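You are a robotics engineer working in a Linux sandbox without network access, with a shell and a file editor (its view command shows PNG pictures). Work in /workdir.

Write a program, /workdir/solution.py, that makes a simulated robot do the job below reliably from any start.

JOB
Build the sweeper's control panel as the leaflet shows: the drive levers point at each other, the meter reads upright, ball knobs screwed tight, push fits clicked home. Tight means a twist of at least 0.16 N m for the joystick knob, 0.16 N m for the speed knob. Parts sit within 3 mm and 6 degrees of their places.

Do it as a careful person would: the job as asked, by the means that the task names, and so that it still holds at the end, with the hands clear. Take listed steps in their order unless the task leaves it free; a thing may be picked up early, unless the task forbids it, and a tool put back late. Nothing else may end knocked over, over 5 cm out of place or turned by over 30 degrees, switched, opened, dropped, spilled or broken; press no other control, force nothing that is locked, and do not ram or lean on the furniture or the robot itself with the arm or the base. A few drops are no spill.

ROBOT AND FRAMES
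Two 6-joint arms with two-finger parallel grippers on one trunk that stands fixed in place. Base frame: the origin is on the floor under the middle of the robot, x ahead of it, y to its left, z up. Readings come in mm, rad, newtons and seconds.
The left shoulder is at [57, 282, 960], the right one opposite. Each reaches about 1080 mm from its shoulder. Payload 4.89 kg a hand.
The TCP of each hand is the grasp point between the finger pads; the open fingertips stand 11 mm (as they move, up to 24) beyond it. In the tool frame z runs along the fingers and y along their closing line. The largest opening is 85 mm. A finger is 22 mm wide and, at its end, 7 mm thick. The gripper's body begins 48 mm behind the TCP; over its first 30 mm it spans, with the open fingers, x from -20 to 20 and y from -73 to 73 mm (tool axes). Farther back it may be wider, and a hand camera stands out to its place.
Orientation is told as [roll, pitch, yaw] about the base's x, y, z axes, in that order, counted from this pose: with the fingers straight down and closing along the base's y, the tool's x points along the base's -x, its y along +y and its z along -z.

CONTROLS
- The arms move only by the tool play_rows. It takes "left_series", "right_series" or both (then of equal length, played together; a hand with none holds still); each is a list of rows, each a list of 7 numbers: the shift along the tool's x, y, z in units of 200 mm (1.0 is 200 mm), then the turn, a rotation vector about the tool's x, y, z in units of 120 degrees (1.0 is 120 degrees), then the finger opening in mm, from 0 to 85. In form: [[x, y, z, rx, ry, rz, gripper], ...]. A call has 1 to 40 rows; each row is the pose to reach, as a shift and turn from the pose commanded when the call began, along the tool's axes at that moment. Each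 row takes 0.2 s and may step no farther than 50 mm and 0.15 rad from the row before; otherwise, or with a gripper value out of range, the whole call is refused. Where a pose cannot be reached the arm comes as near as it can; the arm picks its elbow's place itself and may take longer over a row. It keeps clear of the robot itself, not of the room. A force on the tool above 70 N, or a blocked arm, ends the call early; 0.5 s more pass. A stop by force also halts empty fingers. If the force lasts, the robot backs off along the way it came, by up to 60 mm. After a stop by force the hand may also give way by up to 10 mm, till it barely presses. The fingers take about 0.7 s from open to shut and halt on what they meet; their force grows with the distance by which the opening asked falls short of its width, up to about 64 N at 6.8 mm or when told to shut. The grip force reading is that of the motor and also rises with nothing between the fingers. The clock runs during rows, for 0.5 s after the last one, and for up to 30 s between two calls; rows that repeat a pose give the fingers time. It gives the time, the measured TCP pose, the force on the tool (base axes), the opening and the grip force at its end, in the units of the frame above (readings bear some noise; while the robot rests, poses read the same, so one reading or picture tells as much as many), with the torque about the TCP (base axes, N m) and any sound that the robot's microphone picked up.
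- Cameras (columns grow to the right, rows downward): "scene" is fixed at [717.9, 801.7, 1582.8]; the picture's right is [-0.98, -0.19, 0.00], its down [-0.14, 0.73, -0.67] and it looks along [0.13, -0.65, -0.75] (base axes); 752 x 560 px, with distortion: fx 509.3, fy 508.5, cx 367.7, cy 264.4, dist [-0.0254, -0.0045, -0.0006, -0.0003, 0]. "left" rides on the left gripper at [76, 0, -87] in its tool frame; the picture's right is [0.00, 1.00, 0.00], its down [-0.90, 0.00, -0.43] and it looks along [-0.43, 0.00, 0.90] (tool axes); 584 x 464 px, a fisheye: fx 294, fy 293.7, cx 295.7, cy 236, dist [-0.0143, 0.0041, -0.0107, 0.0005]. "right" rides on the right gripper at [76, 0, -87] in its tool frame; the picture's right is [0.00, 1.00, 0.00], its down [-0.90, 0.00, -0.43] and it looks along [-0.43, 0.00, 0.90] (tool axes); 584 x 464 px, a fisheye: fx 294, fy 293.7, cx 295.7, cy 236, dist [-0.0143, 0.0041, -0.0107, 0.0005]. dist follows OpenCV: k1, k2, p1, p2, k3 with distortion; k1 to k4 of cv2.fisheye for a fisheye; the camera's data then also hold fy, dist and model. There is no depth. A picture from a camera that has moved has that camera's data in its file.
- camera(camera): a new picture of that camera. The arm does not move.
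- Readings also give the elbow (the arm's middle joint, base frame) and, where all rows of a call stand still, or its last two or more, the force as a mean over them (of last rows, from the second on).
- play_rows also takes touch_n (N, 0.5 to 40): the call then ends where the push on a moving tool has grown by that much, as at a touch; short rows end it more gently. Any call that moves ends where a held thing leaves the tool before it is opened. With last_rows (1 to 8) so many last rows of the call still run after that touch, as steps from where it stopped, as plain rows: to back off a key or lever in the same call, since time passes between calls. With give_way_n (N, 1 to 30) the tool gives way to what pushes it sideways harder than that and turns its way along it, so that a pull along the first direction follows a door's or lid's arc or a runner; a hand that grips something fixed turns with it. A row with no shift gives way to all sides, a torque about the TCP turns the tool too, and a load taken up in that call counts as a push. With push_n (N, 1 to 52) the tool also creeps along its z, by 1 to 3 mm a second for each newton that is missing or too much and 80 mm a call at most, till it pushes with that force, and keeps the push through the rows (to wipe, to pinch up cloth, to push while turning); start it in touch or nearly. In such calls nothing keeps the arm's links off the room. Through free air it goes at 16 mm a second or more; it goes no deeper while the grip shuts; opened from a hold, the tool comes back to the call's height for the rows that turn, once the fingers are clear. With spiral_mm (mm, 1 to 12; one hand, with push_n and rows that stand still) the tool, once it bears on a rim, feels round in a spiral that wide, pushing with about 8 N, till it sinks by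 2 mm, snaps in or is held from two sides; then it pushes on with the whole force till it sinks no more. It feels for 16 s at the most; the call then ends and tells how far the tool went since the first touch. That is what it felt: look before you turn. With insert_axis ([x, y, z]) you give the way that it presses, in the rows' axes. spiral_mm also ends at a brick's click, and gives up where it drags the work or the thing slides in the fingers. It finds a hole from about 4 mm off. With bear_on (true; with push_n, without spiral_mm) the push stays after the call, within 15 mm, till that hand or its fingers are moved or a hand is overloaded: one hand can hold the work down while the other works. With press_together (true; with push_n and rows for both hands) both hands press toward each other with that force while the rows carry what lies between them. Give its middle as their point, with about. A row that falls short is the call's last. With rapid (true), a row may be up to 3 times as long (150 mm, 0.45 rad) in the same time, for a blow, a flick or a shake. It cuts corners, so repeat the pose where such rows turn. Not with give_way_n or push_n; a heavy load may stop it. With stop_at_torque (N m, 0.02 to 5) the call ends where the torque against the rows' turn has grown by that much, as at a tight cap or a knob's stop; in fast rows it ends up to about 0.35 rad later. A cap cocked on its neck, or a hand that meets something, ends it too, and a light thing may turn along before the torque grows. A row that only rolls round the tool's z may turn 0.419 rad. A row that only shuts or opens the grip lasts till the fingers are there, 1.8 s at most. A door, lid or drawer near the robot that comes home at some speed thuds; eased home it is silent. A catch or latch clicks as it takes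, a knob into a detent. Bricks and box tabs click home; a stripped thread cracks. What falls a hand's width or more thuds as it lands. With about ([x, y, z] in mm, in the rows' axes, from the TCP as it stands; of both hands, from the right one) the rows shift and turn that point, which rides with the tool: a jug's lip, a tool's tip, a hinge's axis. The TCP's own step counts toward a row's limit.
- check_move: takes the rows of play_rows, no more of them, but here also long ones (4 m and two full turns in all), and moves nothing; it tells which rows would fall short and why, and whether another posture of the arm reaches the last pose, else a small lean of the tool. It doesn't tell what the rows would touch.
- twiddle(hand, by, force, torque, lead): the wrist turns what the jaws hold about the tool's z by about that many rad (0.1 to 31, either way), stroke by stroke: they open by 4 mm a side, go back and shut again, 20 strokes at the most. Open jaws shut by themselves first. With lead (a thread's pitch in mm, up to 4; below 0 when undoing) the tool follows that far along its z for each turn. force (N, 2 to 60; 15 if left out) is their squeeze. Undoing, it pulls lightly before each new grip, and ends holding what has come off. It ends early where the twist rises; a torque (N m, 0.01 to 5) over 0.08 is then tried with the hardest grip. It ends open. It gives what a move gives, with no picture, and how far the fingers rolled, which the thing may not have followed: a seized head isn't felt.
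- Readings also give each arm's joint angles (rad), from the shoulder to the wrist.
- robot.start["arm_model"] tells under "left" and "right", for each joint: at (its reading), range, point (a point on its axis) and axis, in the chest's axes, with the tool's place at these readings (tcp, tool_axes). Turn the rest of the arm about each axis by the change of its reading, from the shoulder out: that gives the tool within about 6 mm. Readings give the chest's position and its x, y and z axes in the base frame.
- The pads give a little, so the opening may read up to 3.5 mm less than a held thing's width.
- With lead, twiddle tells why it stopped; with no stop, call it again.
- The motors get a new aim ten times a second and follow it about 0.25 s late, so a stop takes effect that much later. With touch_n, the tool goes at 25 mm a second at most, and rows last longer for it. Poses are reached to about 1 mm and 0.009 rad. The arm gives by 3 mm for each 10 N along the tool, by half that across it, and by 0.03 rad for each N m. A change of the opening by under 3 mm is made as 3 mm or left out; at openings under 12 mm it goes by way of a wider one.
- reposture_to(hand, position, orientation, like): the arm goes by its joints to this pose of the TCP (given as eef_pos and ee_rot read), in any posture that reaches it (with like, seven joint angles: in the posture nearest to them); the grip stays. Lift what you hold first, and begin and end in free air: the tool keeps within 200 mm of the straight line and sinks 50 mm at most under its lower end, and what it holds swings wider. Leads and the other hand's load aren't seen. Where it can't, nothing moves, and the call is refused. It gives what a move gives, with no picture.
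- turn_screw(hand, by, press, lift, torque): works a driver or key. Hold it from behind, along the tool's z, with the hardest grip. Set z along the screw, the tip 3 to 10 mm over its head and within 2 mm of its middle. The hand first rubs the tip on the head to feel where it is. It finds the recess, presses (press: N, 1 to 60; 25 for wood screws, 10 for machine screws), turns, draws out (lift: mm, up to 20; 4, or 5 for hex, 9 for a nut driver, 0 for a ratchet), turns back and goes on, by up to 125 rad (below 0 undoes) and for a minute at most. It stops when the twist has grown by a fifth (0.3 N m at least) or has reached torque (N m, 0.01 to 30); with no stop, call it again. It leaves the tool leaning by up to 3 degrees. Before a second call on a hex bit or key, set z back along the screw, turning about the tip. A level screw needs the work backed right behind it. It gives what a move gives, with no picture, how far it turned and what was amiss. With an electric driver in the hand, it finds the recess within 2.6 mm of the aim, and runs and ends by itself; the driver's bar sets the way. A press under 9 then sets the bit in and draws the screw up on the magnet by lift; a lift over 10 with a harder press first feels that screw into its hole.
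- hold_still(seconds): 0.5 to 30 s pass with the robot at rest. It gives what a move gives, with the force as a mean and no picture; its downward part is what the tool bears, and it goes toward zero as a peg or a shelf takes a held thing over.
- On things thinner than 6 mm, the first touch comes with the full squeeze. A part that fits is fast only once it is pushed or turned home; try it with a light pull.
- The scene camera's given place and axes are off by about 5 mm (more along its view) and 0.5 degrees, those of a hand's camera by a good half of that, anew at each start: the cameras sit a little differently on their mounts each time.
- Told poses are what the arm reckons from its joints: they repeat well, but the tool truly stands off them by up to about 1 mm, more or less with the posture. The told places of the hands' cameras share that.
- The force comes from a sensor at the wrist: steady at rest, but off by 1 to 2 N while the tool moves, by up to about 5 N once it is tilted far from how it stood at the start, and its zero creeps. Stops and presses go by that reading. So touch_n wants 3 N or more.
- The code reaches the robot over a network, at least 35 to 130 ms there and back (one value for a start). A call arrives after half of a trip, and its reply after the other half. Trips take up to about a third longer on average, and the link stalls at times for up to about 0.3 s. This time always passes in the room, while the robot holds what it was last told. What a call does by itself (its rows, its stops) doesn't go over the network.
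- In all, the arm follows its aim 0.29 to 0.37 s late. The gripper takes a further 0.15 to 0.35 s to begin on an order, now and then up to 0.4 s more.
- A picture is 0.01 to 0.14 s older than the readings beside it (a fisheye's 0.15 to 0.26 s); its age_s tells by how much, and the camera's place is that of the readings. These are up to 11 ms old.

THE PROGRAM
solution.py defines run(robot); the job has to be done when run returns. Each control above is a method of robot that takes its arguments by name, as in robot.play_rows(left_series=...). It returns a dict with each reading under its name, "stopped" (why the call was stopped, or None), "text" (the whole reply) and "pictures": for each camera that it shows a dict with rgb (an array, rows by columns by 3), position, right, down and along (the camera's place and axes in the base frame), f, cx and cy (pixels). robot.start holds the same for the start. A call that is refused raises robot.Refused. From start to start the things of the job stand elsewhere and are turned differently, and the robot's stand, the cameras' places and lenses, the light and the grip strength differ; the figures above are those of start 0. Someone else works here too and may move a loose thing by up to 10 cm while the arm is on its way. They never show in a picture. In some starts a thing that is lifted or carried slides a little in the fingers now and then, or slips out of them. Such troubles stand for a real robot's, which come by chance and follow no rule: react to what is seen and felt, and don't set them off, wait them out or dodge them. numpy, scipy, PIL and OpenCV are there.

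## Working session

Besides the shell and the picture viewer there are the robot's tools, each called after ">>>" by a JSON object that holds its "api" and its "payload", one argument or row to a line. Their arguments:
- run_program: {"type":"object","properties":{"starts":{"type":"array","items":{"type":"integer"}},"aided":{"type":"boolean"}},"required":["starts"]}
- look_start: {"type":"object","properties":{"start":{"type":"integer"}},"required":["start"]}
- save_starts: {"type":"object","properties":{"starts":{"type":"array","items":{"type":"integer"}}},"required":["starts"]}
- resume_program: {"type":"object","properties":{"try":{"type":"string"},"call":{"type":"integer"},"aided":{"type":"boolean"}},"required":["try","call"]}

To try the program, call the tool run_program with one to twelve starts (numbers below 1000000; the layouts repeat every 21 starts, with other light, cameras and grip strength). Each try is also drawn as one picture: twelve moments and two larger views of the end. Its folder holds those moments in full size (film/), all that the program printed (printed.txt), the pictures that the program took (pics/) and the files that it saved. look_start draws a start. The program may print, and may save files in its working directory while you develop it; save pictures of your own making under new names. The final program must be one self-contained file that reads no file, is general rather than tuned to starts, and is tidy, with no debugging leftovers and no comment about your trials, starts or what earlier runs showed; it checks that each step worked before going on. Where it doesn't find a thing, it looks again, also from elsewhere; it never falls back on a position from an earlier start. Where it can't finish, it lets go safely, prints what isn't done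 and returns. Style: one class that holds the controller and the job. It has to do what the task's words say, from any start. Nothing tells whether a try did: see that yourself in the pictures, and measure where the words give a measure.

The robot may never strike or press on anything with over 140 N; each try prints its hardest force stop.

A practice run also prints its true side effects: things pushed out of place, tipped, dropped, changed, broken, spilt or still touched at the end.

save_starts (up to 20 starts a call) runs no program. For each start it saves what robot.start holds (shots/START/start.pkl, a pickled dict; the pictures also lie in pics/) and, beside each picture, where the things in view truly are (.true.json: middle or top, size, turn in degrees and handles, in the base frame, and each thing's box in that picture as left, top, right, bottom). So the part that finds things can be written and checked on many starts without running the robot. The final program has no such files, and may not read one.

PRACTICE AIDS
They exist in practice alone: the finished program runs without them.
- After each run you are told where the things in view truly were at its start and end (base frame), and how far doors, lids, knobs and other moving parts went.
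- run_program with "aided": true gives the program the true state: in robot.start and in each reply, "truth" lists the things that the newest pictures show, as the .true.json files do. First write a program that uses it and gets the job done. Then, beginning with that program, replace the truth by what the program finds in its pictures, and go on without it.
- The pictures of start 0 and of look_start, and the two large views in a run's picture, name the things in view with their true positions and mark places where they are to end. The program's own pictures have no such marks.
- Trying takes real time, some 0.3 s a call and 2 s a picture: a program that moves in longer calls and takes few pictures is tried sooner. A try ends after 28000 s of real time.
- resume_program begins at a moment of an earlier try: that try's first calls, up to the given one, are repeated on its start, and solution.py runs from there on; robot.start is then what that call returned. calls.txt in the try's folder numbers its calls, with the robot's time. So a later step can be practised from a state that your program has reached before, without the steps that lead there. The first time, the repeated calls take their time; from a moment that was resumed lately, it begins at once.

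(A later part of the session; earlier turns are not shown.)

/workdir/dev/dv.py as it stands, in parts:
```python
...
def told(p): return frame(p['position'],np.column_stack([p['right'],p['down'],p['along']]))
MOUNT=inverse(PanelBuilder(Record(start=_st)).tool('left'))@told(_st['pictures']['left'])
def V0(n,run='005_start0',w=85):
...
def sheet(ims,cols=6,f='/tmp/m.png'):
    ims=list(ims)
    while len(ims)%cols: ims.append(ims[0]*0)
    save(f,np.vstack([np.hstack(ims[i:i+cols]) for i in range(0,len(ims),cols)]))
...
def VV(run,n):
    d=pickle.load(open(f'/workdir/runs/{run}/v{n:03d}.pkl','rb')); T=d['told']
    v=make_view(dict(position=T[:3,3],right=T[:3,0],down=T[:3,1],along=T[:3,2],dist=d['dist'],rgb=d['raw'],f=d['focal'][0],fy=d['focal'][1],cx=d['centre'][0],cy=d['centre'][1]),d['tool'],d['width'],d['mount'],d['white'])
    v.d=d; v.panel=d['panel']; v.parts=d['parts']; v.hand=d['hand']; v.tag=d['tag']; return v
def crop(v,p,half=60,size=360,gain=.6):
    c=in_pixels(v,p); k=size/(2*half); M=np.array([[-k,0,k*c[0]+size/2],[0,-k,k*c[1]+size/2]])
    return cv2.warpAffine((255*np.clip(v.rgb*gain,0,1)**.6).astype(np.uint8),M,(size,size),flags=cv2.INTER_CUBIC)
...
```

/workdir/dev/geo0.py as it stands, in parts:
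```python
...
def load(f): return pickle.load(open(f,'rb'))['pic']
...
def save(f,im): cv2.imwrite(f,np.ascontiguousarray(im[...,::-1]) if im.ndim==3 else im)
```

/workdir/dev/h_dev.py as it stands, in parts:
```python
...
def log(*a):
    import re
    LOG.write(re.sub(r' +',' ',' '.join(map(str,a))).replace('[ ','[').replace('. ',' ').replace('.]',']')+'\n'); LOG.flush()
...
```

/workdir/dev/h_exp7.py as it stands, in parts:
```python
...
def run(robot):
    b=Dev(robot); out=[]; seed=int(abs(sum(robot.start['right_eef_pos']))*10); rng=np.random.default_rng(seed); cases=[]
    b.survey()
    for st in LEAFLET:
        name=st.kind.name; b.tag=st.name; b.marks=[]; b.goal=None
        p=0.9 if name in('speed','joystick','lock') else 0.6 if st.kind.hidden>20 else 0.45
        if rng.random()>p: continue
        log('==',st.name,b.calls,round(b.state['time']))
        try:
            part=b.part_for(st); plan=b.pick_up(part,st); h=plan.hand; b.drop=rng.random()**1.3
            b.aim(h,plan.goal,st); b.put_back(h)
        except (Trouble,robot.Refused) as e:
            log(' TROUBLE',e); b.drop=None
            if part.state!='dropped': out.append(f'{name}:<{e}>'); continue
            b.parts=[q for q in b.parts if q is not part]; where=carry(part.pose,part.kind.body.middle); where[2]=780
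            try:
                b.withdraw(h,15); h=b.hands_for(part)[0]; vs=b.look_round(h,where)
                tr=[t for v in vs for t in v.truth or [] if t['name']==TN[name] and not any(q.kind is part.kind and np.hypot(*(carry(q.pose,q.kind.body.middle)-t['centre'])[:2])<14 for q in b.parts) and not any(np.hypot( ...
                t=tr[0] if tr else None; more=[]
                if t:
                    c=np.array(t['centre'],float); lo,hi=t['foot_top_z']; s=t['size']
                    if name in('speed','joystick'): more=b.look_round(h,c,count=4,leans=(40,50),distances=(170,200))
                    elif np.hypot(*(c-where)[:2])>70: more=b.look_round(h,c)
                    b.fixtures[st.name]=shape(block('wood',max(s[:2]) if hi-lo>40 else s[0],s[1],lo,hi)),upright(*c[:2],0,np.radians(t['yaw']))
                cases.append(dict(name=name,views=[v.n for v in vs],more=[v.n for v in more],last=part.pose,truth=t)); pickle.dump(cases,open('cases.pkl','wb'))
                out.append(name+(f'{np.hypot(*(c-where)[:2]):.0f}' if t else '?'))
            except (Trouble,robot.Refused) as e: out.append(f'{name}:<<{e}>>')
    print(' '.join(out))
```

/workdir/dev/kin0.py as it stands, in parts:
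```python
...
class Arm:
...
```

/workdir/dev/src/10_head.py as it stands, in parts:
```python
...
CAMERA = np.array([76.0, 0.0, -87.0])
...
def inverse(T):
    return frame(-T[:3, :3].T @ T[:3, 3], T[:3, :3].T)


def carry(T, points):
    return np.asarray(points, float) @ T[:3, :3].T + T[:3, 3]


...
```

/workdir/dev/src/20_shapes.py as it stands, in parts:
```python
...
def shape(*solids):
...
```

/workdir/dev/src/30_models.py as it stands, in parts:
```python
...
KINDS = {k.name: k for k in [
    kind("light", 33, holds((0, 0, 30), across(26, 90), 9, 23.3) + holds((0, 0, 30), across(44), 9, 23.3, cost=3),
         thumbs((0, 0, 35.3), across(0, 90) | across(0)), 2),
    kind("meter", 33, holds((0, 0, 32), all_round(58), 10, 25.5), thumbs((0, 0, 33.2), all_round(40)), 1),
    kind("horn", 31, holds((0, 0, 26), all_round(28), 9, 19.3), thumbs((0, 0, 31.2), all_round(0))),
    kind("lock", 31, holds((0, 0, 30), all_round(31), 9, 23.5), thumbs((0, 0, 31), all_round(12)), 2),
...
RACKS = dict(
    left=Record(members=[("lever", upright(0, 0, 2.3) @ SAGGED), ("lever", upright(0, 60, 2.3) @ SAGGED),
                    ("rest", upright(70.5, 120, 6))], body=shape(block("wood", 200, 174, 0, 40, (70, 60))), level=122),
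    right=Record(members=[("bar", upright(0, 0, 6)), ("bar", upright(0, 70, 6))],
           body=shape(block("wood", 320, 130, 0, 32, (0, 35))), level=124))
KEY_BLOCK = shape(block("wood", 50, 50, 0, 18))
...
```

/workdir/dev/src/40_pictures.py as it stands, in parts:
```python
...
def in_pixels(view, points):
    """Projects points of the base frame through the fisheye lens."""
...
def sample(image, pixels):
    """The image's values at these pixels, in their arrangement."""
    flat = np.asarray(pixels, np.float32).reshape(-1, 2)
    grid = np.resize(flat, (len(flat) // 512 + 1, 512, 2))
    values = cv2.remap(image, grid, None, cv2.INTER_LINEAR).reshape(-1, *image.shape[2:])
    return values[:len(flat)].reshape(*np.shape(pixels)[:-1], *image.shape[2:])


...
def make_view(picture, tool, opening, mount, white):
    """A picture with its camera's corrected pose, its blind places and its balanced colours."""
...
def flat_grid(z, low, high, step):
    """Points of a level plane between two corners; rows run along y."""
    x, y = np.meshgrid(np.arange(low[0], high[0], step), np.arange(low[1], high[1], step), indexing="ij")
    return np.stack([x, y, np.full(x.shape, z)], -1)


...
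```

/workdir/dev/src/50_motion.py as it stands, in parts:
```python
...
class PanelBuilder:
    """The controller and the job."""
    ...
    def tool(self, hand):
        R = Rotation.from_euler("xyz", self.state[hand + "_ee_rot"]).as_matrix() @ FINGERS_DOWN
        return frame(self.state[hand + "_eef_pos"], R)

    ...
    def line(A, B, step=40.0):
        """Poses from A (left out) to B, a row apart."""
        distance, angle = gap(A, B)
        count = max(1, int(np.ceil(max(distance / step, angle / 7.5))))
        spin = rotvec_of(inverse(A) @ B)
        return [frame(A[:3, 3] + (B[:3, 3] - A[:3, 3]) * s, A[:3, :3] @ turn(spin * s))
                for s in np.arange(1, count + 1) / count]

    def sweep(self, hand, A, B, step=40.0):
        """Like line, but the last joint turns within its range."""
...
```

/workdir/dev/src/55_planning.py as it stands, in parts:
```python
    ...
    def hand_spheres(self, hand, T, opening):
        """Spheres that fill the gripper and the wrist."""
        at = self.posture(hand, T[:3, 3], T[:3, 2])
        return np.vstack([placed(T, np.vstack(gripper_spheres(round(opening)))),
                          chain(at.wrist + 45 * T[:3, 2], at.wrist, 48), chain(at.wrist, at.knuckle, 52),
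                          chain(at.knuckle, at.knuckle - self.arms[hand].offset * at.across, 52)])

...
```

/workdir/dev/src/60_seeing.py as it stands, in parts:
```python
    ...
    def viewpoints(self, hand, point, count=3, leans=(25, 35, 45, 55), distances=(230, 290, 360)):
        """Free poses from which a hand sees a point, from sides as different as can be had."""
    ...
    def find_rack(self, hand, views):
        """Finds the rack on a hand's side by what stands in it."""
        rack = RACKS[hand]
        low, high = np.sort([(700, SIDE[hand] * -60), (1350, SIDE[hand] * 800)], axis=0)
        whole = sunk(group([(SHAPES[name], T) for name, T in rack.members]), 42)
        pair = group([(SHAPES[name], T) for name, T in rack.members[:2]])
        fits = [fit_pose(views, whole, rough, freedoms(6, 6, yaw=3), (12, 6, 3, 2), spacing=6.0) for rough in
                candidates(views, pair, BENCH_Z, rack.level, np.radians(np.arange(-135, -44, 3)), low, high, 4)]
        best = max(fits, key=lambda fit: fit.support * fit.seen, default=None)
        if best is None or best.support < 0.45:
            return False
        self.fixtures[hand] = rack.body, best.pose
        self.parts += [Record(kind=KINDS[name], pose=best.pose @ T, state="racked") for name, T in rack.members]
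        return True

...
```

>>> {"api": "run_program", "payload": {
  "starts": [37,38,39,40,41,43,44,45],
  "aided": true
}}

```text
start 37: the program ran to its end; ended at 429 s after 190 calls; force stops 0; side effects: cp speed ball on the floor; picture: runs/019_start37/film.png
truly, at the start (base frame, mm): control panel middle [791.0, 2.0, 819.0], turned -91.0 degrees; drive lever middle [880.0, 441.0, 835.0], turned -82.0 degrees; lever seal middle [790.0, 480.0, 755.0], turned -86.0 degrees; drive lever middle [940.0, 449.0, 835.0], turned -82.0 degrees; lever seal middle [778.0, 334.0, 755.0], turned -96.0 degrees; joystick boot middle [835.0, -537.0, 769.0], turned -96.0 degrees; grab bar middle [1114.0, -225.0, 822.0], turned -112.0 degrees; grab bar middle [1049.0, -199.0, 822.0], turned -112.0 degrees; hand rest middle [1000.0, 447.0, 812.0], turned -82.0 degrees; battery meter middle [709.0, 514.0, 767.0], turned -81.0 degrees; light switch middle [718.0, 398.0, 768.0], turned -100.0 degrees; horn button middle [685.0, -351.0, 766.0], turned -100.0 degrees; key switch middle [707.0, -430.0, 766.0], turned -99.0 degrees; ignition key middle [699.0, -511.0, 775.0], turned -75.0 degrees; power outlet middle [772.0, -360.0, 765.0], turned -112.0 degrees; outlet cover middle [779.0, -452.0, 760.0], turned -122.0 degrees
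truly, at the end (base frame, mm): control panel middle [791.0, 2.0, 819.0], turned -91.0 degrees; drive lever middle [742.0, 149.0, 802.0], turned 146.0 degrees; lever seal middle [790.0, 480.0, 755.0], turned -86.0 degrees; drive lever middle [957.0, 443.0, 815.0], turned -94.0 degrees; lever seal middle [789.0, 410.0, 755.0], turned 85.0 degrees; joystick boot middle [835.0, -539.0, 769.0], turned -96.0 degrees; grab bar middle [1116.0, -226.0, 822.0], turned -112.0 degrees; grab bar middle [1060.0, -199.0, 787.0], turned -111.0 degrees; hand rest middle [1001.0, 447.0, 812.0], turned -82.0 degrees; battery meter middle [709.0, 514.0, 767.0], turned -81.0 degrees; light switch middle [718.0, 398.0, 768.0], turned -100.0 degrees; horn button middle [745.0, -76.0, 804.0], turned -37.0 degrees; key switch middle [748.0, 33.0, 799.0], turned -98.0 degrees; ignition key middle [699.0, -511.0, 775.0], turned -75.0 degrees; power outlet middle [959.0, -540.0, 766.0], turned 58.0 degrees; outlet cover middle [779.0, -452.0, 760.0], turned -122.0 degrees
horn45 lock7 outlet:<<the right arm did not get through: stopped in row 8 (right hand): the arm was blocked (forearm on something outside); the commanded pose is now the measured one>> seal139 speed? lever25 lever75 rest:<no hold suits it> bar85

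start 38: the program ran to its end; ended at 338 s after 153 calls; force stops 0; side effects: none; picture: runs/019_start38/film.png
truly, at the start (base frame, mm): control panel middle [811.0, 7.0, 819.0], turned -88.0 degrees; drive lever middle [889.0, 456.0, 835.0], turned -72.0 degrees; lever seal middle [758.0, 465.0, 755.0], turned -108.0 degrees; drive lever middle [946.0, 475.0, 835.0], turned -72.0 degrees; lever seal middle [774.0, 366.0, 755.0], turned -77.0 degrees; joystick boot middle [819.0, -503.0, 769.0], turned -87.0 degrees; grab bar middle [1073.0, -205.0, 822.0], turned -85.0 degrees; grab bar middle [1004.0, -211.0, 822.0], turned -85.0 degrees; hand rest middle [1006.0, 483.0, 812.0], turned -72.0 degrees; battery meter middle [664.0, 513.0, 767.0], turned -73.0 degrees; light switch middle [658.0, 363.0, 768.0], turned -101.0 degrees; horn button middle [657.0, -316.0, 766.0], turned -92.0 degrees; key switch middle [659.0, -436.0, 766.0], turned -97.0 degrees; ignition key middle [716.0, -503.0, 775.0], turned -68.0 degrees; power outlet middle [777.0, -370.0, 765.0], turned -82.0 degrees; outlet cover middle [791.0, -425.0, 760.0], turned -96.0 degrees
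truly, at the end (base frame, mm): control panel middle [811.0, 7.0, 819.0], turned -88.0 degrees; drive lever middle [818.0, 349.0, 783.0], turned -111.0 degrees; lever seal middle [745.0, 470.0, 755.0], turned -122.0 degrees; drive lever middle [946.0, 475.0, 835.0], turned -72.0 degrees; lever seal middle [774.0, 366.0, 755.0], turned -77.0 degrees; joystick boot middle [833.0, -532.0, 769.0], turned -137.0 degrees; grab bar middle [1073.0, -205.0, 822.0], turned -85.0 degrees; grab bar middle [1004.0, -211.0, 822.0], turned -85.0 degrees; hand rest middle [1006.0, 483.0, 812.0], turned -72.0 degrees; battery meter middle [664.0, 513.0, 767.0], turned -73.0 degrees; light switch middle [658.0, 363.0, 768.0], turned -101.0 degrees; horn button middle [770.0, -29.0, 790.0], turned -75.0 degrees; key switch middle [640.0, -348.0, 766.0], turned 10.0 degrees; ignition key middle [716.0, -503.0, 775.0], turned -68.0 degrees; power outlet middle [766.0, -317.0, 766.0], turned -99.0 degrees; outlet cover middle [791.0, -426.0, 760.0], turned -96.0 degrees
horn2 lock95 outlet54 boot:<<the right arm did not get through: stopped in row 16 (right hand): the arm was blocked; the commanded pose is now the measured one>> speed? joystick75 lever42 rest:<no hold suits it>

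start 39: the program ran to its end; ended at 372 s after 166 calls; force stops 0; side effects: none; picture: runs/019_start39/film.png
truly, at the start (base frame, mm): control panel middle [830.0, 32.0, 819.0], turned -89.0 degrees; drive lever middle [911.0, 486.0, 835.0], turned -99.0 degrees; lever seal middle [821.0, 514.0, 755.0], turned -81.0 degrees; drive lever middle [970.0, 477.0, 835.0], turned -99.0 degrees; lever seal middle [812.0, 376.0, 755.0], turned -96.0 degrees; joystick boot middle [791.0, -553.0, 769.0], turned -83.0 degrees; grab bar middle [1115.0, -196.0, 822.0], turned -103.0 degrees; grab bar middle [1047.0, -181.0, 822.0], turned -103.0 degrees; hand rest middle [1028.0, 457.0, 812.0], turned -99.0 degrees; battery meter middle [675.0, 491.0, 767.0], turned -69.0 degrees; light switch middle [711.0, 405.0, 768.0], turned -76.0 degrees; horn button middle [690.0, -377.0, 766.0], turned -62.0 degrees; key switch middle [716.0, -431.0, 766.0], turned -103.0 degrees; ignition key middle [683.0, -524.0, 775.0], turned -112.0 degrees; power outlet middle [825.0, -348.0, 765.0], turned -92.0 degrees; outlet cover middle [763.0, -333.0, 760.0], turned -55.0 degrees
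truly, at the end (base frame, mm): control panel middle [830.0, 32.0, 819.0], turned -89.0 degrees; drive lever middle [911.0, 486.0, 835.0], turned -99.0 degrees; lever seal middle [830.0, 49.0, 795.0], turned -88.0 degrees; drive lever middle [970.0, 477.0, 835.0], turned -99.0 degrees; lever seal middle [814.0, 385.0, 755.0], turned -93.0 degrees; joystick boot middle [791.0, -553.0, 769.0], turned -83.0 degrees; grab bar middle [1115.0, -196.0, 822.0], turned -103.0 degrees; grab bar middle [1034.0, -180.0, 787.0], turned -105.0 degrees; hand rest middle [1028.0, 457.0, 812.0], turned -99.0 degrees; battery meter middle [675.0, 491.0, 767.0], turned -69.0 degrees; light switch middle [711.0, 405.0, 768.0], turned -76.0 degrees; horn button middle [642.0, -385.0, 764.0], turned -45.0 degrees; key switch middle [734.0, -296.0, 766.0], turned -96.0 degrees; ignition key middle [683.0, -524.0, 775.0], turned -112.0 degrees; power outlet middle [825.0, -348.0, 765.0], turned -92.0 degrees; outlet cover middle [763.0, -333.0, 760.0], turned -55.0 degrees
horn107 lock56 seal10 seal78 speed? brake? broom:<<the right arm did not get through: stopped in row 10 (right hand): the arm was blocked (forearm on something outside); the commanded pose is now the measured one>> bar3

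start 40: the program ran to its end; ended at 423 s after 185 calls; force stops 0; side effects: none; picture: runs/019_start40/film.png
truly, at the start (base frame, mm): control panel middle [840.0, 22.0, 819.0], turned -89.0 degrees; drive lever middle [885.0, 485.0, 835.0], turned -77.0 degrees; lever seal middle [788.0, 514.0, 755.0], turned -80.0 degrees; drive lever middle [944.0, 499.0, 835.0], turned -77.0 degrees; lever seal middle [762.0, 417.0, 755.0], turned -80.0 degrees; joystick boot middle [785.0, -550.0, 769.0], turned -71.0 degrees; grab bar middle [1120.0, -243.0, 822.0], turned -97.0 degrees; grab bar middle [1050.0, -233.0, 822.0], turned -97.0 degrees; hand rest middle [1005.0, 502.0, 812.0], turned -77.0 degrees; battery meter middle [668.0, 461.0, 767.0], turned -60.0 degrees; light switch middle [655.0, 303.0, 768.0], turned -108.0 degrees; horn button middle [694.0, -347.0, 766.0], turned -97.0 degrees; key switch middle [639.0, -382.0, 766.0], turned -85.0 degrees; ignition key middle [671.0, -558.0, 775.0], turned -121.0 degrees; power outlet middle [670.0, -252.0, 765.0], turned -81.0 degrees; outlet cover middle [763.0, -477.0, 760.0], turned -72.0 degrees
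truly, at the end (base frame, mm): control panel middle [840.0, 22.0, 819.0], turned -89.0 degrees; drive lever middle [959.0, 138.0, 782.0], turned 90.0 degrees; lever seal middle [788.0, 514.0, 755.0], turned -80.0 degrees; drive lever middle [944.0, 499.0, 835.0], turned -77.0 degrees; lever seal middle [761.0, 421.0, 755.0], turned -80.0 degrees; joystick boot middle [785.0, -550.0, 769.0], turned -71.0 degrees; grab bar middle [1120.0, -243.0, 822.0], turned -98.0 degrees; grab bar middle [952.0, -191.0, 784.0], turned -109.0 degrees; hand rest middle [1005.0, 502.0, 812.0], turned -77.0 degrees; battery meter middle [668.0, 461.0, 767.0], turned -60.0 degrees; light switch middle [655.0, 303.0, 768.0], turned -108.0 degrees; horn button middle [745.0, -183.0, 806.0], turned -75.0 degrees; key switch middle [663.0, -332.0, 764.0], turned -50.0 degrees; ignition key middle [671.0, -558.0, 775.0], turned -121.0 degrees; power outlet middle [798.0, 130.0, 798.0], turned -48.0 degrees; outlet cover middle [763.0, -477.0, 760.0], turned -72.0 degrees
horn60 lock80 outlet5 cover:<no hold suits it> seal5 speed? joystick? broom? lever65 rest:<no hold suits it> bar99

start 41: the program ran to its end; ended at 460 s after 210 calls; force stops 0; side effects: none; picture: runs/019_start41/film.png
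truly, at the start (base frame, mm): control panel middle [792.0, -30.0, 819.0], turned -94.0 degrees; drive lever middle [893.0, 457.0, 835.0], turned -97.0 degrees; lever seal middle [784.0, 485.0, 755.0], turned -69.0 degrees; drive lever middle [953.0, 449.0, 835.0], turned -97.0 degrees; lever seal middle [672.0, 371.0, 755.0], turned -115.0 degrees; joystick boot middle [819.0, -522.0, 769.0], turned -86.0 degrees; grab bar middle [1107.0, -232.0, 822.0], turned -89.0 degrees; grab bar middle [1037.0, -234.0, 822.0], turned -89.0 degrees; hand rest middle [1011.0, 432.0, 812.0], turned -97.0 degrees; battery meter middle [685.0, 466.0, 767.0], turned -60.0 degrees; light switch middle [746.0, 303.0, 768.0], turned -74.0 degrees; horn button middle [650.0, -355.0, 766.0], turned -84.0 degrees; key switch middle [701.0, -438.0, 766.0], turned -98.0 degrees; ignition key middle [657.0, -508.0, 775.0], turned -122.0 degrees; power outlet middle [741.0, -381.0, 765.0], turned -87.0 degrees; outlet cover middle [832.0, -433.0, 760.0], turned -109.0 degrees
truly, at the end (base frame, mm): control panel middle [792.0, -30.0, 819.0], turned -94.0 degrees; drive lever middle [893.0, 457.0, 835.0], turned -97.0 degrees; lever seal middle [784.0, 485.0, 755.0], turned -69.0 degrees; drive lever middle [953.0, 449.0, 835.0], turned -97.0 degrees; lever seal middle [667.0, 352.0, 755.0], turned -126.0 degrees; joystick boot middle [842.0, -530.0, 769.0], turned -90.0 degrees; grab bar middle [992.0, -75.0, 774.0], turned -103.0 degrees; grab bar middle [1020.0, -112.0, 778.0], turned -101.0 degrees; hand rest middle [1011.0, 432.0, 812.0], turned -97.0 degrees; battery meter middle [685.0, 466.0, 767.0], turned -60.0 degrees; light switch middle [751.0, 303.0, 768.0], turned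 -42.0 degrees; horn button middle [650.0, -355.0, 766.0], turned -84.0 degrees; key switch middle [747.0, 6.0, 799.0], turned -102.0 degrees; ignition key middle [657.0, -508.0, 775.0], turned -122.0 degrees; power outlet middle [741.0, -381.0, 765.0], turned -87.0 degrees; outlet cover middle [865.0, -1.0, 803.0], turned 116.0 degrees
light33 lock8 cover120 boot:<<the right arm did not get through: stopped in row 15 (right hand): the arm was blocked (forearm on something outside); the commanded pose is now the measured one>> seal18 speed? joystick? brake? rest:<no hold suits it> bar64 bar151

start 43: the program crashed; ended at 74 s after 36 calls; force stops 0; side effects: none; picture: runs/019_start43/film.png
truly, at the start (base frame, mm): control panel middle [820.0, 31.0, 819.0], turned -89.0 degrees; drive lever middle [878.0, 460.0, 835.0], turned -96.0 degrees; lever seal middle [786.0, 481.0, 755.0], turned -71.0 degrees; drive lever middle [937.0, 454.0, 835.0], turned -96.0 degrees; lever seal middle [790.0, 379.0, 755.0], turned -118.0 degrees; joystick boot middle [814.0, -551.0, 769.0], turned -108.0 degrees; grab bar middle [1127.0, -213.0, 822.0], turned -93.0 degrees; grab bar middle [1057.0, -209.0, 822.0], turned -93.0 degrees; hand rest middle [996.0, 437.0, 812.0], turned -96.0 degrees; battery meter middle [662.0, 461.0, 767.0], turned -66.0 degrees; light switch middle [697.0, 390.0, 768.0], turned -89.0 degrees; horn button middle [670.0, -339.0, 766.0], turned -101.0 degrees; key switch middle [660.0, -412.0, 766.0], turned -106.0 degrees; ignition key middle [722.0, -544.0, 775.0], turned -94.0 degrees; power outlet middle [797.0, -304.0, 765.0], turned -81.0 degrees; outlet cover middle [736.0, -447.0, 760.0], turned -87.0 degrees
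truly, at the end (base frame, mm): control panel middle [820.0, 31.0, 819.0], turned -89.0 degrees; drive lever middle [878.0, 460.0, 835.0], turned -96.0 degrees; lever seal middle [786.0, 481.0, 755.0], turned -71.0 degrees; drive lever middle [937.0, 454.0, 835.0], turned -96.0 degrees; lever seal middle [790.0, 379.0, 755.0], turned -118.0 degrees; joystick boot middle [814.0, -551.0, 769.0], turned -108.0 degrees; grab bar middle [1127.0, -213.0, 822.0], turned -93.0 degrees; grab bar middle [1057.0, -209.0, 822.0], turned -93.0 degrees; hand rest middle [996.0, 437.0, 812.0], turned -96.0 degrees; battery meter middle [662.0, 461.0, 767.0], turned -66.0 degrees; light switch middle [697.0, 390.0, 768.0], turned -89.0 degrees; horn button middle [654.0, -278.0, 766.0], turned -102.0 degrees; key switch middle [660.0, -412.0, 766.0], turned -106.0 degrees; ignition key middle [722.0, -544.0, 775.0], turned -94.0 degrees; power outlet middle [797.0, -304.0, 765.0], turned -81.0 degrees; outlet cover middle [736.0, -447.0, 760.0], turned -87.0 degrees
Traceback (most recent call last):
  File "solution.py", line 1513, in run
    part=b.part_for(st); plan=b.pick_up(part,st); h=plan.hand; b.drop=rng.random()**1.3
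                              ~~~~~~~~~^^^^^^^^^
  File "solution.py", line 1263, in pick_up
    raise Trouble("it is not where it was")
<run_path>.Trouble: it is not where it was

During handling of the above exception, another exception occurred:

Traceback (most recent call last):
  File "solution.py", line 1520, in run
    b.withdraw(h,15); h=b.hands_for(part)[0]; vs=b.look_round(h,where)
               ^
UnboundLocalError: cannot access local variable 'h' where it is not associated with a value

start 44: the program ran to its end; ended at 298 s after 141 calls; force stops 0; side effects: none; picture: runs/019_start44/film.png
truly, at the start (base frame, mm): control panel middle [856.0, 31.0, 819.0], turned -89.0 degrees; drive lever middle [930.0, 466.0, 835.0], turned -89.0 degrees; lever seal middle [793.0, 514.0, 755.0], turned -80.0 degrees; drive lever middle [990.0, 467.0, 835.0], turned -89.0 degrees; lever seal middle [719.0, 391.0, 755.0], turned -115.0 degrees; joystick boot middle [797.0, -527.0, 769.0], turned -77.0 degrees; grab bar middle [1110.0, -246.0, 822.0], turned -92.0 degrees; grab bar middle [1040.0, -244.0, 822.0], turned -92.0 degrees; hand rest middle [1050.0, 457.0, 812.0], turned -89.0 degrees; battery meter middle [700.0, 513.0, 767.0], turned -67.0 degrees; light switch middle [651.0, 302.0, 768.0], turned -109.0 degrees; horn button middle [730.0, -362.0, 766.0], turned -58.0 degrees; key switch middle [642.0, -387.0, 766.0], turned -84.0 degrees; ignition key middle [662.0, -552.0, 775.0], turned -92.0 degrees; power outlet middle [680.0, -272.0, 765.0], turned -66.0 degrees; outlet cover middle [808.0, -405.0, 760.0], turned -126.0 degrees
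truly, at the end (base frame, mm): control panel middle [856.0, 31.0, 819.0], turned -89.0 degrees; drive lever middle [930.0, 466.0, 835.0], turned -89.0 degrees; lever seal middle [793.0, 514.0, 755.0], turned -80.0 degrees; drive lever middle [990.0, 467.0, 835.0], turned -89.0 degrees; lever seal middle [774.0, 228.0, 795.0], turned -98.0 degrees; joystick boot middle [797.0, -527.0, 769.0], turned -77.0 degrees; grab bar middle [1117.0, -247.0, 823.0], turned -92.0 degrees; grab bar middle [1050.0, -242.0, 787.0], turned -91.0 degrees; hand rest middle [1050.0, 457.0, 812.0], turned -89.0 degrees; battery meter middle [700.0, 513.0, 767.0], turned -67.0 degrees; light switch middle [651.0, 302.0, 768.0], turned -109.0 degrees; key switch middle [721.0, -99.0, 764.0], turned 33.0 degrees; ignition key middle [662.0, -552.0, 775.0], turned -92.0 degrees; power outlet middle [680.0, -272.0, 765.0], turned -66.0 degrees; outlet cover middle [808.0, -405.0, 760.0], turned -126.0 degrees; speed knob middle [958.0, -478.0, 763.0], turned -90.0 degrees
horn194 lock47 seal86 speed? joystick? rest:<no hold suits it> bar58

start 45: the program ran to its end; ended at 318 s after 144 calls; force stops 0; side effects: none; picture: runs/019_start45/film.png
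truly, at the start (base frame, mm): control panel middle [808.0, 22.0, 819.0], turned -85.0 degrees; drive lever middle [892.0, 499.0, 835.0], turned -88.0 degrees; lever seal middle [811.0, 526.0, 755.0], turned -102.0 degrees; drive lever middle [952.0, 500.0, 835.0], turned -88.0 degrees; lever seal middle [797.0, 375.0, 755.0], turned -81.0 degrees; joystick boot middle [796.0, -531.0, 769.0], turned -59.0 degrees; grab bar middle [1065.0, -219.0, 822.0], turned -89.0 degrees; grab bar middle [995.0, -220.0, 822.0], turned -89.0 degrees; hand rest middle [1012.0, 492.0, 812.0], turned -88.0 degrees; battery meter middle [669.0, 497.0, 767.0], turned -46.0 degrees; light switch middle [697.0, 416.0, 768.0], turned -113.0 degrees; horn button middle [723.0, -328.0, 766.0], turned -113.0 degrees; key switch middle [718.0, -459.0, 766.0], turned -114.0 degrees; ignition key middle [707.0, -535.0, 775.0], turned -108.0 degrees; power outlet middle [777.0, -326.0, 765.0], turned -94.0 degrees; outlet cover middle [887.0, -473.0, 760.0], turned -125.0 degrees
truly, at the end (base frame, mm): control panel middle [808.0, 22.0, 819.0], turned -85.0 degrees; drive lever middle [850.0, 274.0, 792.0], turned -118.0 degrees; lever seal middle [811.0, 526.0, 755.0], turned -102.0 degrees; drive lever middle [952.0, 500.0, 835.0], turned -88.0 degrees; lever seal middle [785.0, 366.0, 755.0], turned 107.0 degrees; joystick boot middle [796.0, -531.0, 769.0], turned -59.0 degrees; grab bar middle [1065.0, -219.0, 822.0], turned -89.0 degrees; grab bar middle [995.0, -220.0, 822.0], turned -89.0 degrees; hand rest middle [1012.0, 492.0, 812.0], turned -88.0 degrees; battery meter middle [669.0, 497.0, 767.0], turned -46.0 degrees; light switch middle [720.0, 415.0, 763.0], turned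 -107.0 degrees; horn button middle [723.0, -328.0, 766.0], turned -113.0 degrees; key switch middle [765.0, 58.0, 799.0], turned -82.0 degrees; ignition key middle [707.0, -535.0, 775.0], turned -108.0 degrees; power outlet middle [777.0, -326.0, 765.0], turned -94.0 degrees; outlet cover middle [887.0, -473.0, 760.0], turned -125.0 degrees
light78 lock5 seal? speed? joystick? lever40 rest:<no hold suits it>
```

```bash
cd /workdir/dev; for r in 37 38 39 41; do grep -h -B1 -A1 blocked ../runs/019_start$r/log.txt | cut -c1-230; done; cat > t28.py <<'E'
from dv import *
import re
for r in (37,38,39,41):
    R=f'019_start{r}'; L=open(f'/workdir/runs/{R}/log.txt').read(); c=int(re.findall(r'\[(\d+) \d+s\].*blocked',L)[0])
    for f in sorted(glob.glob(f'/workdir/runs/{R}/v*.pkl')):
        d=pickle.load(open(f,'rb'))
        if c-5<d['call']<c+1: print(r,f[-8:],d['call'],c,d['tool'][:3,3],d['tool'][:3,2],d['tool'][:3,0])
E
python t28.py; ls ../runs/019_start38/film | head -20
```

```text
 TROUBLE it slipped out of the fingers
 [93 205s] play [936.4 -575.9 898.8] F [-0.3 0.1 -2.3] w 85.3 g 0.1 the right forearm leant on something, up to 27 N | row 8 (right): the arm was blocked (forearm on something outside)
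== left seal 93 205
 TROUBLE it slipped out of the fingers
 [98 216s] play [831.3 -543.2 916.5] F [-1.5 -0.9 -0.1] w 85.1 g 0.0 the right forearm leant on something, up to 34 N | row 16 (right): the arm was blocked
== speed knob 98 216
 TROUBLE it slipped out of the fingers
 [151 342s] play [937.4 -543 916 ] F [1.4 -0.1 -1.1] w 84.8 g 0.0 the right forearm leant on something, up to 99 N | hardest press of base, trunk or arm so far: 95 N | row 10 (right): the arm was blocked (forearm on something outs
== front grab bar 151 342
 TROUBLE it slipped out of the fingers
 [108 240s] play [831.4 -556.8 917 ] F [-0.4 -0.9 2.2] w 85.3 g 0.1 the right forearm leant on something, up to 43 N | row 15 (right): the arm was blocked (forearm on something outside)
== left seal 108 240
37 v028.pkl 90 93 [ 958.7 -490.2  901.4] [-0.   -0.57 -0.82] [ 0.    0.82 -0.57]
37 v029.pkl 92 93 [ 958.4 -539.3  909.6] [ 0.26 -0.   -0.97] [-0.97 -0.   -0.26]
38 v032.pkl 95 98 [ 838.5 -485.5  922.3] [-0.3  -0.3  -0.91] [ 0.64  0.64 -0.42]
38 v033.pkl 97 98 [ 818.4 -503.1  924.1] [ 0.26 -0.   -0.97] [-0.97 -0.   -0.26]
39 v048.pkl 148 151 [ 942.3 -457.   904.3] [ 0.19 -0.68 -0.71] [-0.18  0.68 -0.71]
39 v049.pkl 150 151 [ 960.2 -527.9  924.2] [ 0.26  0.   -0.97] [-0.97  0.   -0.26]
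41 v032.pkl 105 108 [ 839.5 -503.2  921.9] [-0.3  -0.3  -0.91] [ 0.64  0.64 -0.42]
41 v033.pkl 107 108 [ 819.2 -521.5  924.1] [ 0.26 -0.   -0.97] [-0.97  0.   -0.26]
00_0s.png
01_20s.png
02_45s.png
03_62s.png
04_83s.png
05_106s.png
06_136s.png
07_164s.png
08_196s.png
09_237s.png
10_301s.png
11_338s.png
```

```bash
cd /workdir/dev; python - <<'E'
from PIL import Image
im=Image.open('/workdir/runs/019_start38/film.png'); print(im.size)
E
cat kin0.py | head -50
```

```text
(1280, 1000)
import numpy as np, pickle
from scipy.spatial.transform import Rotation as Rot
from scipy.optimize import least_squares
R0 = np.diag([-1.0, 1.0, -1.0])
def rpy(r=0,p=0,y=0):
    return Rot.from_euler('xyz',[r,p,y],degrees=True).as_matrix()@R0
class Arm:
    def __init__(s,start,h):
        m=start['arm_model'][h]
        s.idx=[0,1,3,4,5,6]
        s.at=np.array(m['at'])[s.idx]; s.rng=np.array(m['range'])[s.idx]
        s.pt=np.array(m['point'])[s.idx]; s.ax=np.array(m['axis'])[s.idx]
        s.ax/=np.linalg.norm(s.ax,axis=1)[:,None]
        s.tcp=np.array(m['tcp']); s.R=np.array(m['tool_axes']).T
        s.cp=np.array(start['chest position']); s.cR=np.array(start['chest axes']).T
    def fk(s,q):
        R=np.eye(3); t=np.zeros(3)
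        for i in range(6):
            Ri=Rot.from_rotvec(s.ax[i]*(q[i]-s.at[i])).as_matrix()
            ti=s.pt[i]-Ri@s.pt[i]
            t=R@ti+t; R=R@Ri
        return s.cp+s.cR@(R@s.tcp+t), s.cR@R@s.R
    def ik(s,p,R,q0=None):
        q0=s.at if q0 is None else q0
        def f(q):
            a,b=s.fk(q)
            return np.r_[a-p,300*Rot.from_matrix(b@R.T).as_rotvec()]
        r=least_squares(f,np.clip(q0,s.rng[:,0]+1e-3,s.rng[:,1]-1e-3),bounds=(s.rng[:,0],s.rng[:,1]))
        return r.x,np.linalg.norm(r.fun)
```

```bash
cd /workdir/dev; python - <<'E'
from PIL import Image
a=Image.open('/workdir/runs/019_start38/film.png').crop((0,520,1280,1000))
b=Image.open('/workdir/start0/pics/000_scene.png').crop((150,0,550,260)).resize((640,416))
c=Image.open('/workdir/runs/019_start39/film/10_301s.png') if False else None
import glob
f=sorted(glob.glob('/workdir/runs/019_start38/film/*'))[8]; c=Image.open(f); print(c.size); c=c.resize((640,int(640*c.size[1]/c.size[0])))
o=Image.new('RGB',(1280,960)); o.paste(a,(0,0)); o.paste(b,(0,480)); o.paste(c,(640,480)); o.save('/tmp/m.png')
E
```

```text
(640, 400)
```

View /tmp/m.png

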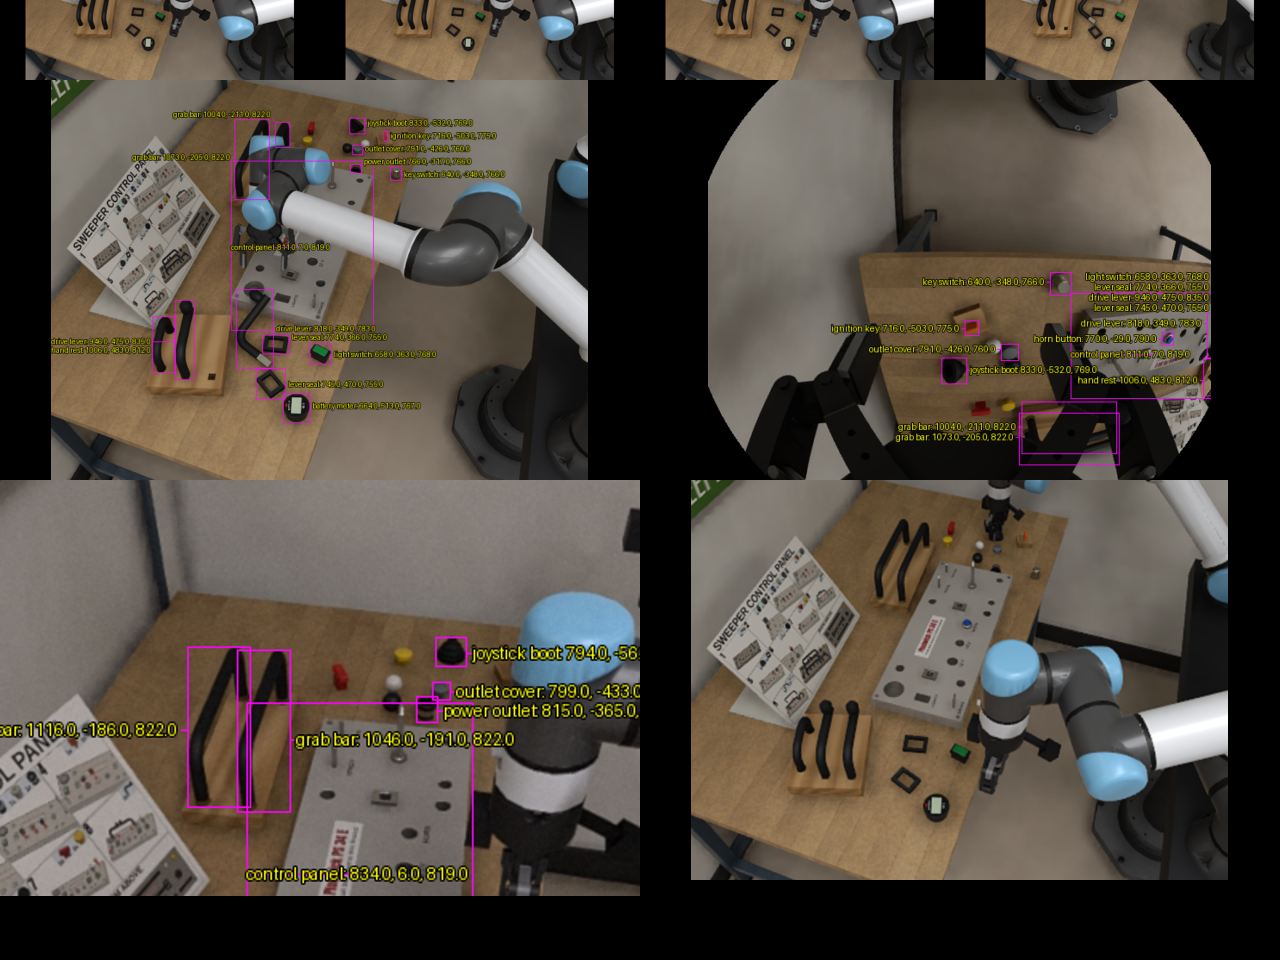

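```bash
cd /workdir/dev; ls ../shots; cat > t29.py <<'E'
from dv import *
from kin0 import Arm
A=Arm(_st,'right'); print(A.pt+A.cp); print(A.ax); print(A.tcp+A.cp, A.at, A.rng)
b=PanelBuilder(Record(start=_st)); print(b.arms['right'])
ims=[]
for n in sorted(map(int,[f.split('/')[-1] for f in glob.glob('/workdir/shots/*')]))[:4]:
    st=pickle.load(open(f'/workdir/shots/{n}/start.pkl','rb')); p=st['pictures']['right']
    v=make_view(p,told(p)@inverse(MOUNT),85,np.zeros(6),np.full(3,128.)); print(n,st['chest position'],st['right_eef_pos'])
    row=[]
    for z in (0,750):
        g=flat_grid(z,(200,-1100),(1400,-300),3.33)[::-1,::-1]
        im=np.ascontiguousarray((255*np.clip(sample(v.rgb,in_pixels(v,g))*.7,0,1)**.6).astype(np.uint8))
        for y in range(-1100,-300,100): cv2.line(im,(int((-300-y)/3.33),0),(int((-300-y)/3.33),8),(255,255,0)); cv2.putText(im,str(-y//100),(int((-300-y)/3.33)-4,20),0,.35,(255,255,0))
        for x in range(200,1400,100): cv2.putText(im,'-'+str(x//100),(0,int((1400-x)/3.33)+3),0,.35,(255,255,0))
        ims.append(im)
sheet(ims[:6],6)
E
python t29.py
```

```text
0
1
10
11
12
13
14
15
16
17
18
19
2
20
3
4
5
6
7
8
9Traceback (most recent call last):
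  File "/workdir/dev/t29.py", line 3, in <module>
    A=Arm(_st,'right'); print(A.pt+A.cp); print(A.ax); print(A.tcp+A.cp, A.at, A.rng)
          ^^^
NameError: name '_st' is not defined
```

View /tmp/m.png

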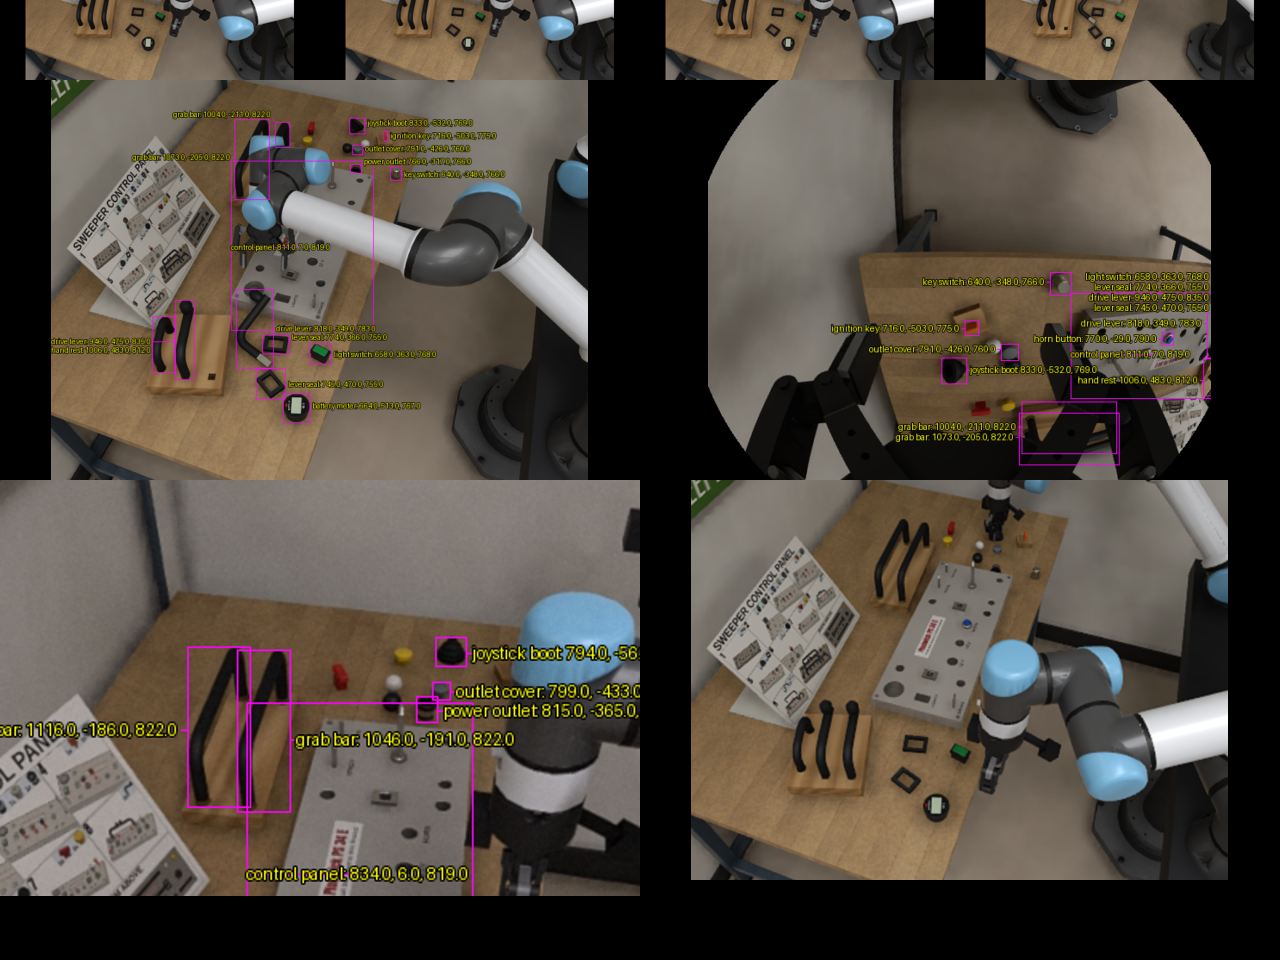

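```bash
cd /workdir/dev; sed -i 's/^from dv import \*/from dv import *\nfrom dv import _st/' t29.py; python t29.py
```

```text
[[  60.2 -419.9  960. ]
 [  26.4 -286.1  960. ]
 [  95.7 -403.7 1383.3]
 [ 471.  -308.9 1321.2]
 [ 439.9 -185.8 1321.2]
 [ 537.  -161.4 1221.3]]
[[ 0.    0.    1.  ]
 [-0.24  0.97  0.  ]
 [-0.24  0.97  0.  ]
 [ 0.24 -0.97  0.  ]
 [-0.97 -0.24 -0.  ]
 [ 0.   -0.   -1.  ]]
[ 537.1 -161.6 1079.3] [0.25 0.09 1.64 1.73 1.57 0.25] [[-2.97  2.97]
 [-1.66  1.95]
 [ 0.03  2.86]
 [-1.15  4.76]
 [-2.97  2.97]
 [-3.05  3.05]]
namespace(base=array([  60.2, -419.9,  960. ]), offset=np.float64(133.97010635207258), span=np.float64(817.0364621551278), hand=np.float64(242.0094600000001), knuckle=np.float64(99.90343804345765), twist=3.05433)
0 [0.2, 0.1, 960.0] [537.0, -161.8, 1079.3]
1 [0.2, -0.0, 959.9] [584.7, -291.3, 1033.8]
2 [0.0, 0.1, 959.9] [639.8, -304.1, 1104.5]
3 [0.1, -0.2, 959.9] [674.6, -208.1, 1031.8]
```

View /tmp/m.png

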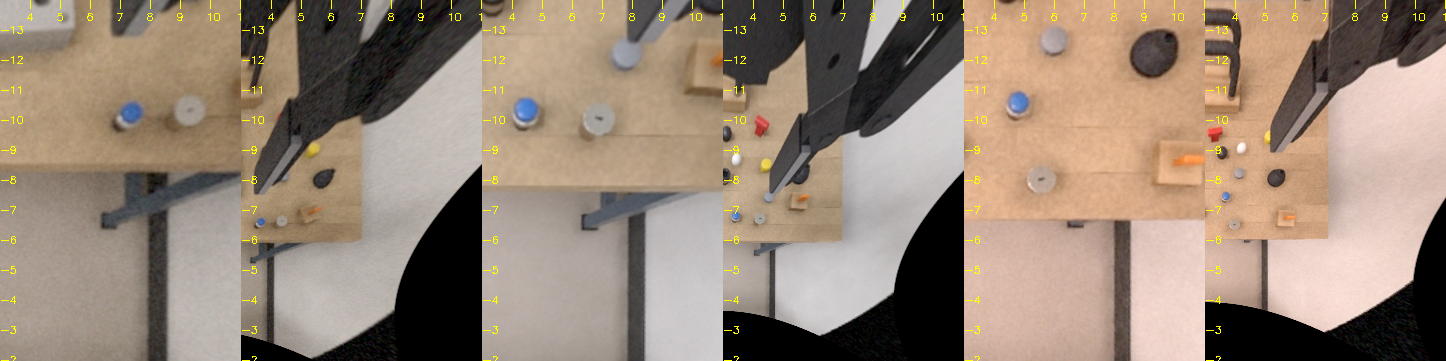

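```bash
cd /workdir/dev; cat > t30.py <<'E'
from dv import *
from dv import _st
b=PanelBuilder(Record(start=_st)); print(b.arms['left'])
for r,n,p in ((37,29,(936.4,-575.9,898.8)),(38,33,(831.3,-543.2,916.5)),(39,49,(937.4,-543,916)),(41,33,(831.4,-556.8,917))):
    v=VV(f'019_start{r}',n); b.panel['right']=v.panel; b.fixtures={k:(RACKS[k].body if k in RACKS else KEY_BLOCK,T) for k,T in v.d['fixtures'].items() if k in RACKS or k=='key'}
    b.parts=[Record(kind=KINDS[k],pose=T,state=s) for k,T,s in v.parts]
    eye=carry(v.tool,CAMERA); d=v.tool[:3,:3]@[-np.sin(np.radians(10)),0,np.cos(np.radians(10))]; point=eye+d*(780-eye[2])/d[2]
    Ts=b.viewpoints('right',point); path=b.sweep('right',v.tool,Ts[-1],2.)
    T=min(path,key=lambda T:np.linalg.norm(T[:3,3]-p)); s=b.hand_spheres('right',T,85); s2=b.hand_spheres('right',Ts[-1],85)
    print(r,point,T[:3,3],T[:3,2],'outermost',(s[:,1]-s[:,3]).min().round(),'at goal',(s2[:,1]-s2[:,3]).min().round())
ims=[]
for n in range(6):
    p=pickle.load(open(f'/workdir/shots/{n}/start.pkl','rb'))['pictures']['scene']
    g=flat_grid(750,(500,-900),(1600,1000),4.)[::-1,::-1]; R=np.array([p['right'],p['down'],p['along']])
    px=cv2.projectPoints((g.reshape(-1,3)-p['position'])@R.T,np.zeros(3),np.zeros(3),np.array([[p['f'],0,p['cx']],[0,p['fy'],p['cy']],[0,0,1]]),np.array(p['dist']))[0].reshape(*g.shape[:2],2)
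    im=np.ascontiguousarray(sample(p['rgb'],px))
    for y in range(-900,1000,100): cv2.putText(im,str(y//100),(int((1000-y)/4)-4,10),0,.3,(255,255,0))
    for x in range(500,1600,100): cv2.putText(im,'-'+str(x//100),(0,int((1600-x)/4)+3),0,.3,(255,255,0))
    ims.append(im)
sheet(ims,3)
E
python t30.py
```

```text
namespace(base=array([ 60.2, 420.1, 960. ]), offset=np.float64(-133.93276001091405), span=np.float64(816.9409881544988), hand=np.float64(242.03958000000014), knuckle=np.float64(99.96278345386762), twist=3.05433)
37 [ 953.33 -539.57  780.  ] [ 944.29 -577.44  913.77] [ 0.18  0.44 -0.88] outermost -813.0 at goal -846.0
38 [ 819.13 -503.38  780.  ] [ 829.54 -542.7   916.72] [-0.07  0.47 -0.88] outermost -786.0 at goal -816.0
39 [ 961.7  -527.34  780.  ] [ 948.2  -549.38  917.34] [ 0.31  0.22 -0.92] outermost -743.0 at goal -853.0
41 [ 820.65 -521.78  780.  ] [ 829.81 -557.34  917.42] [-0.04  0.43 -0.9 ] outermost -789.0 at goal -832.0
```

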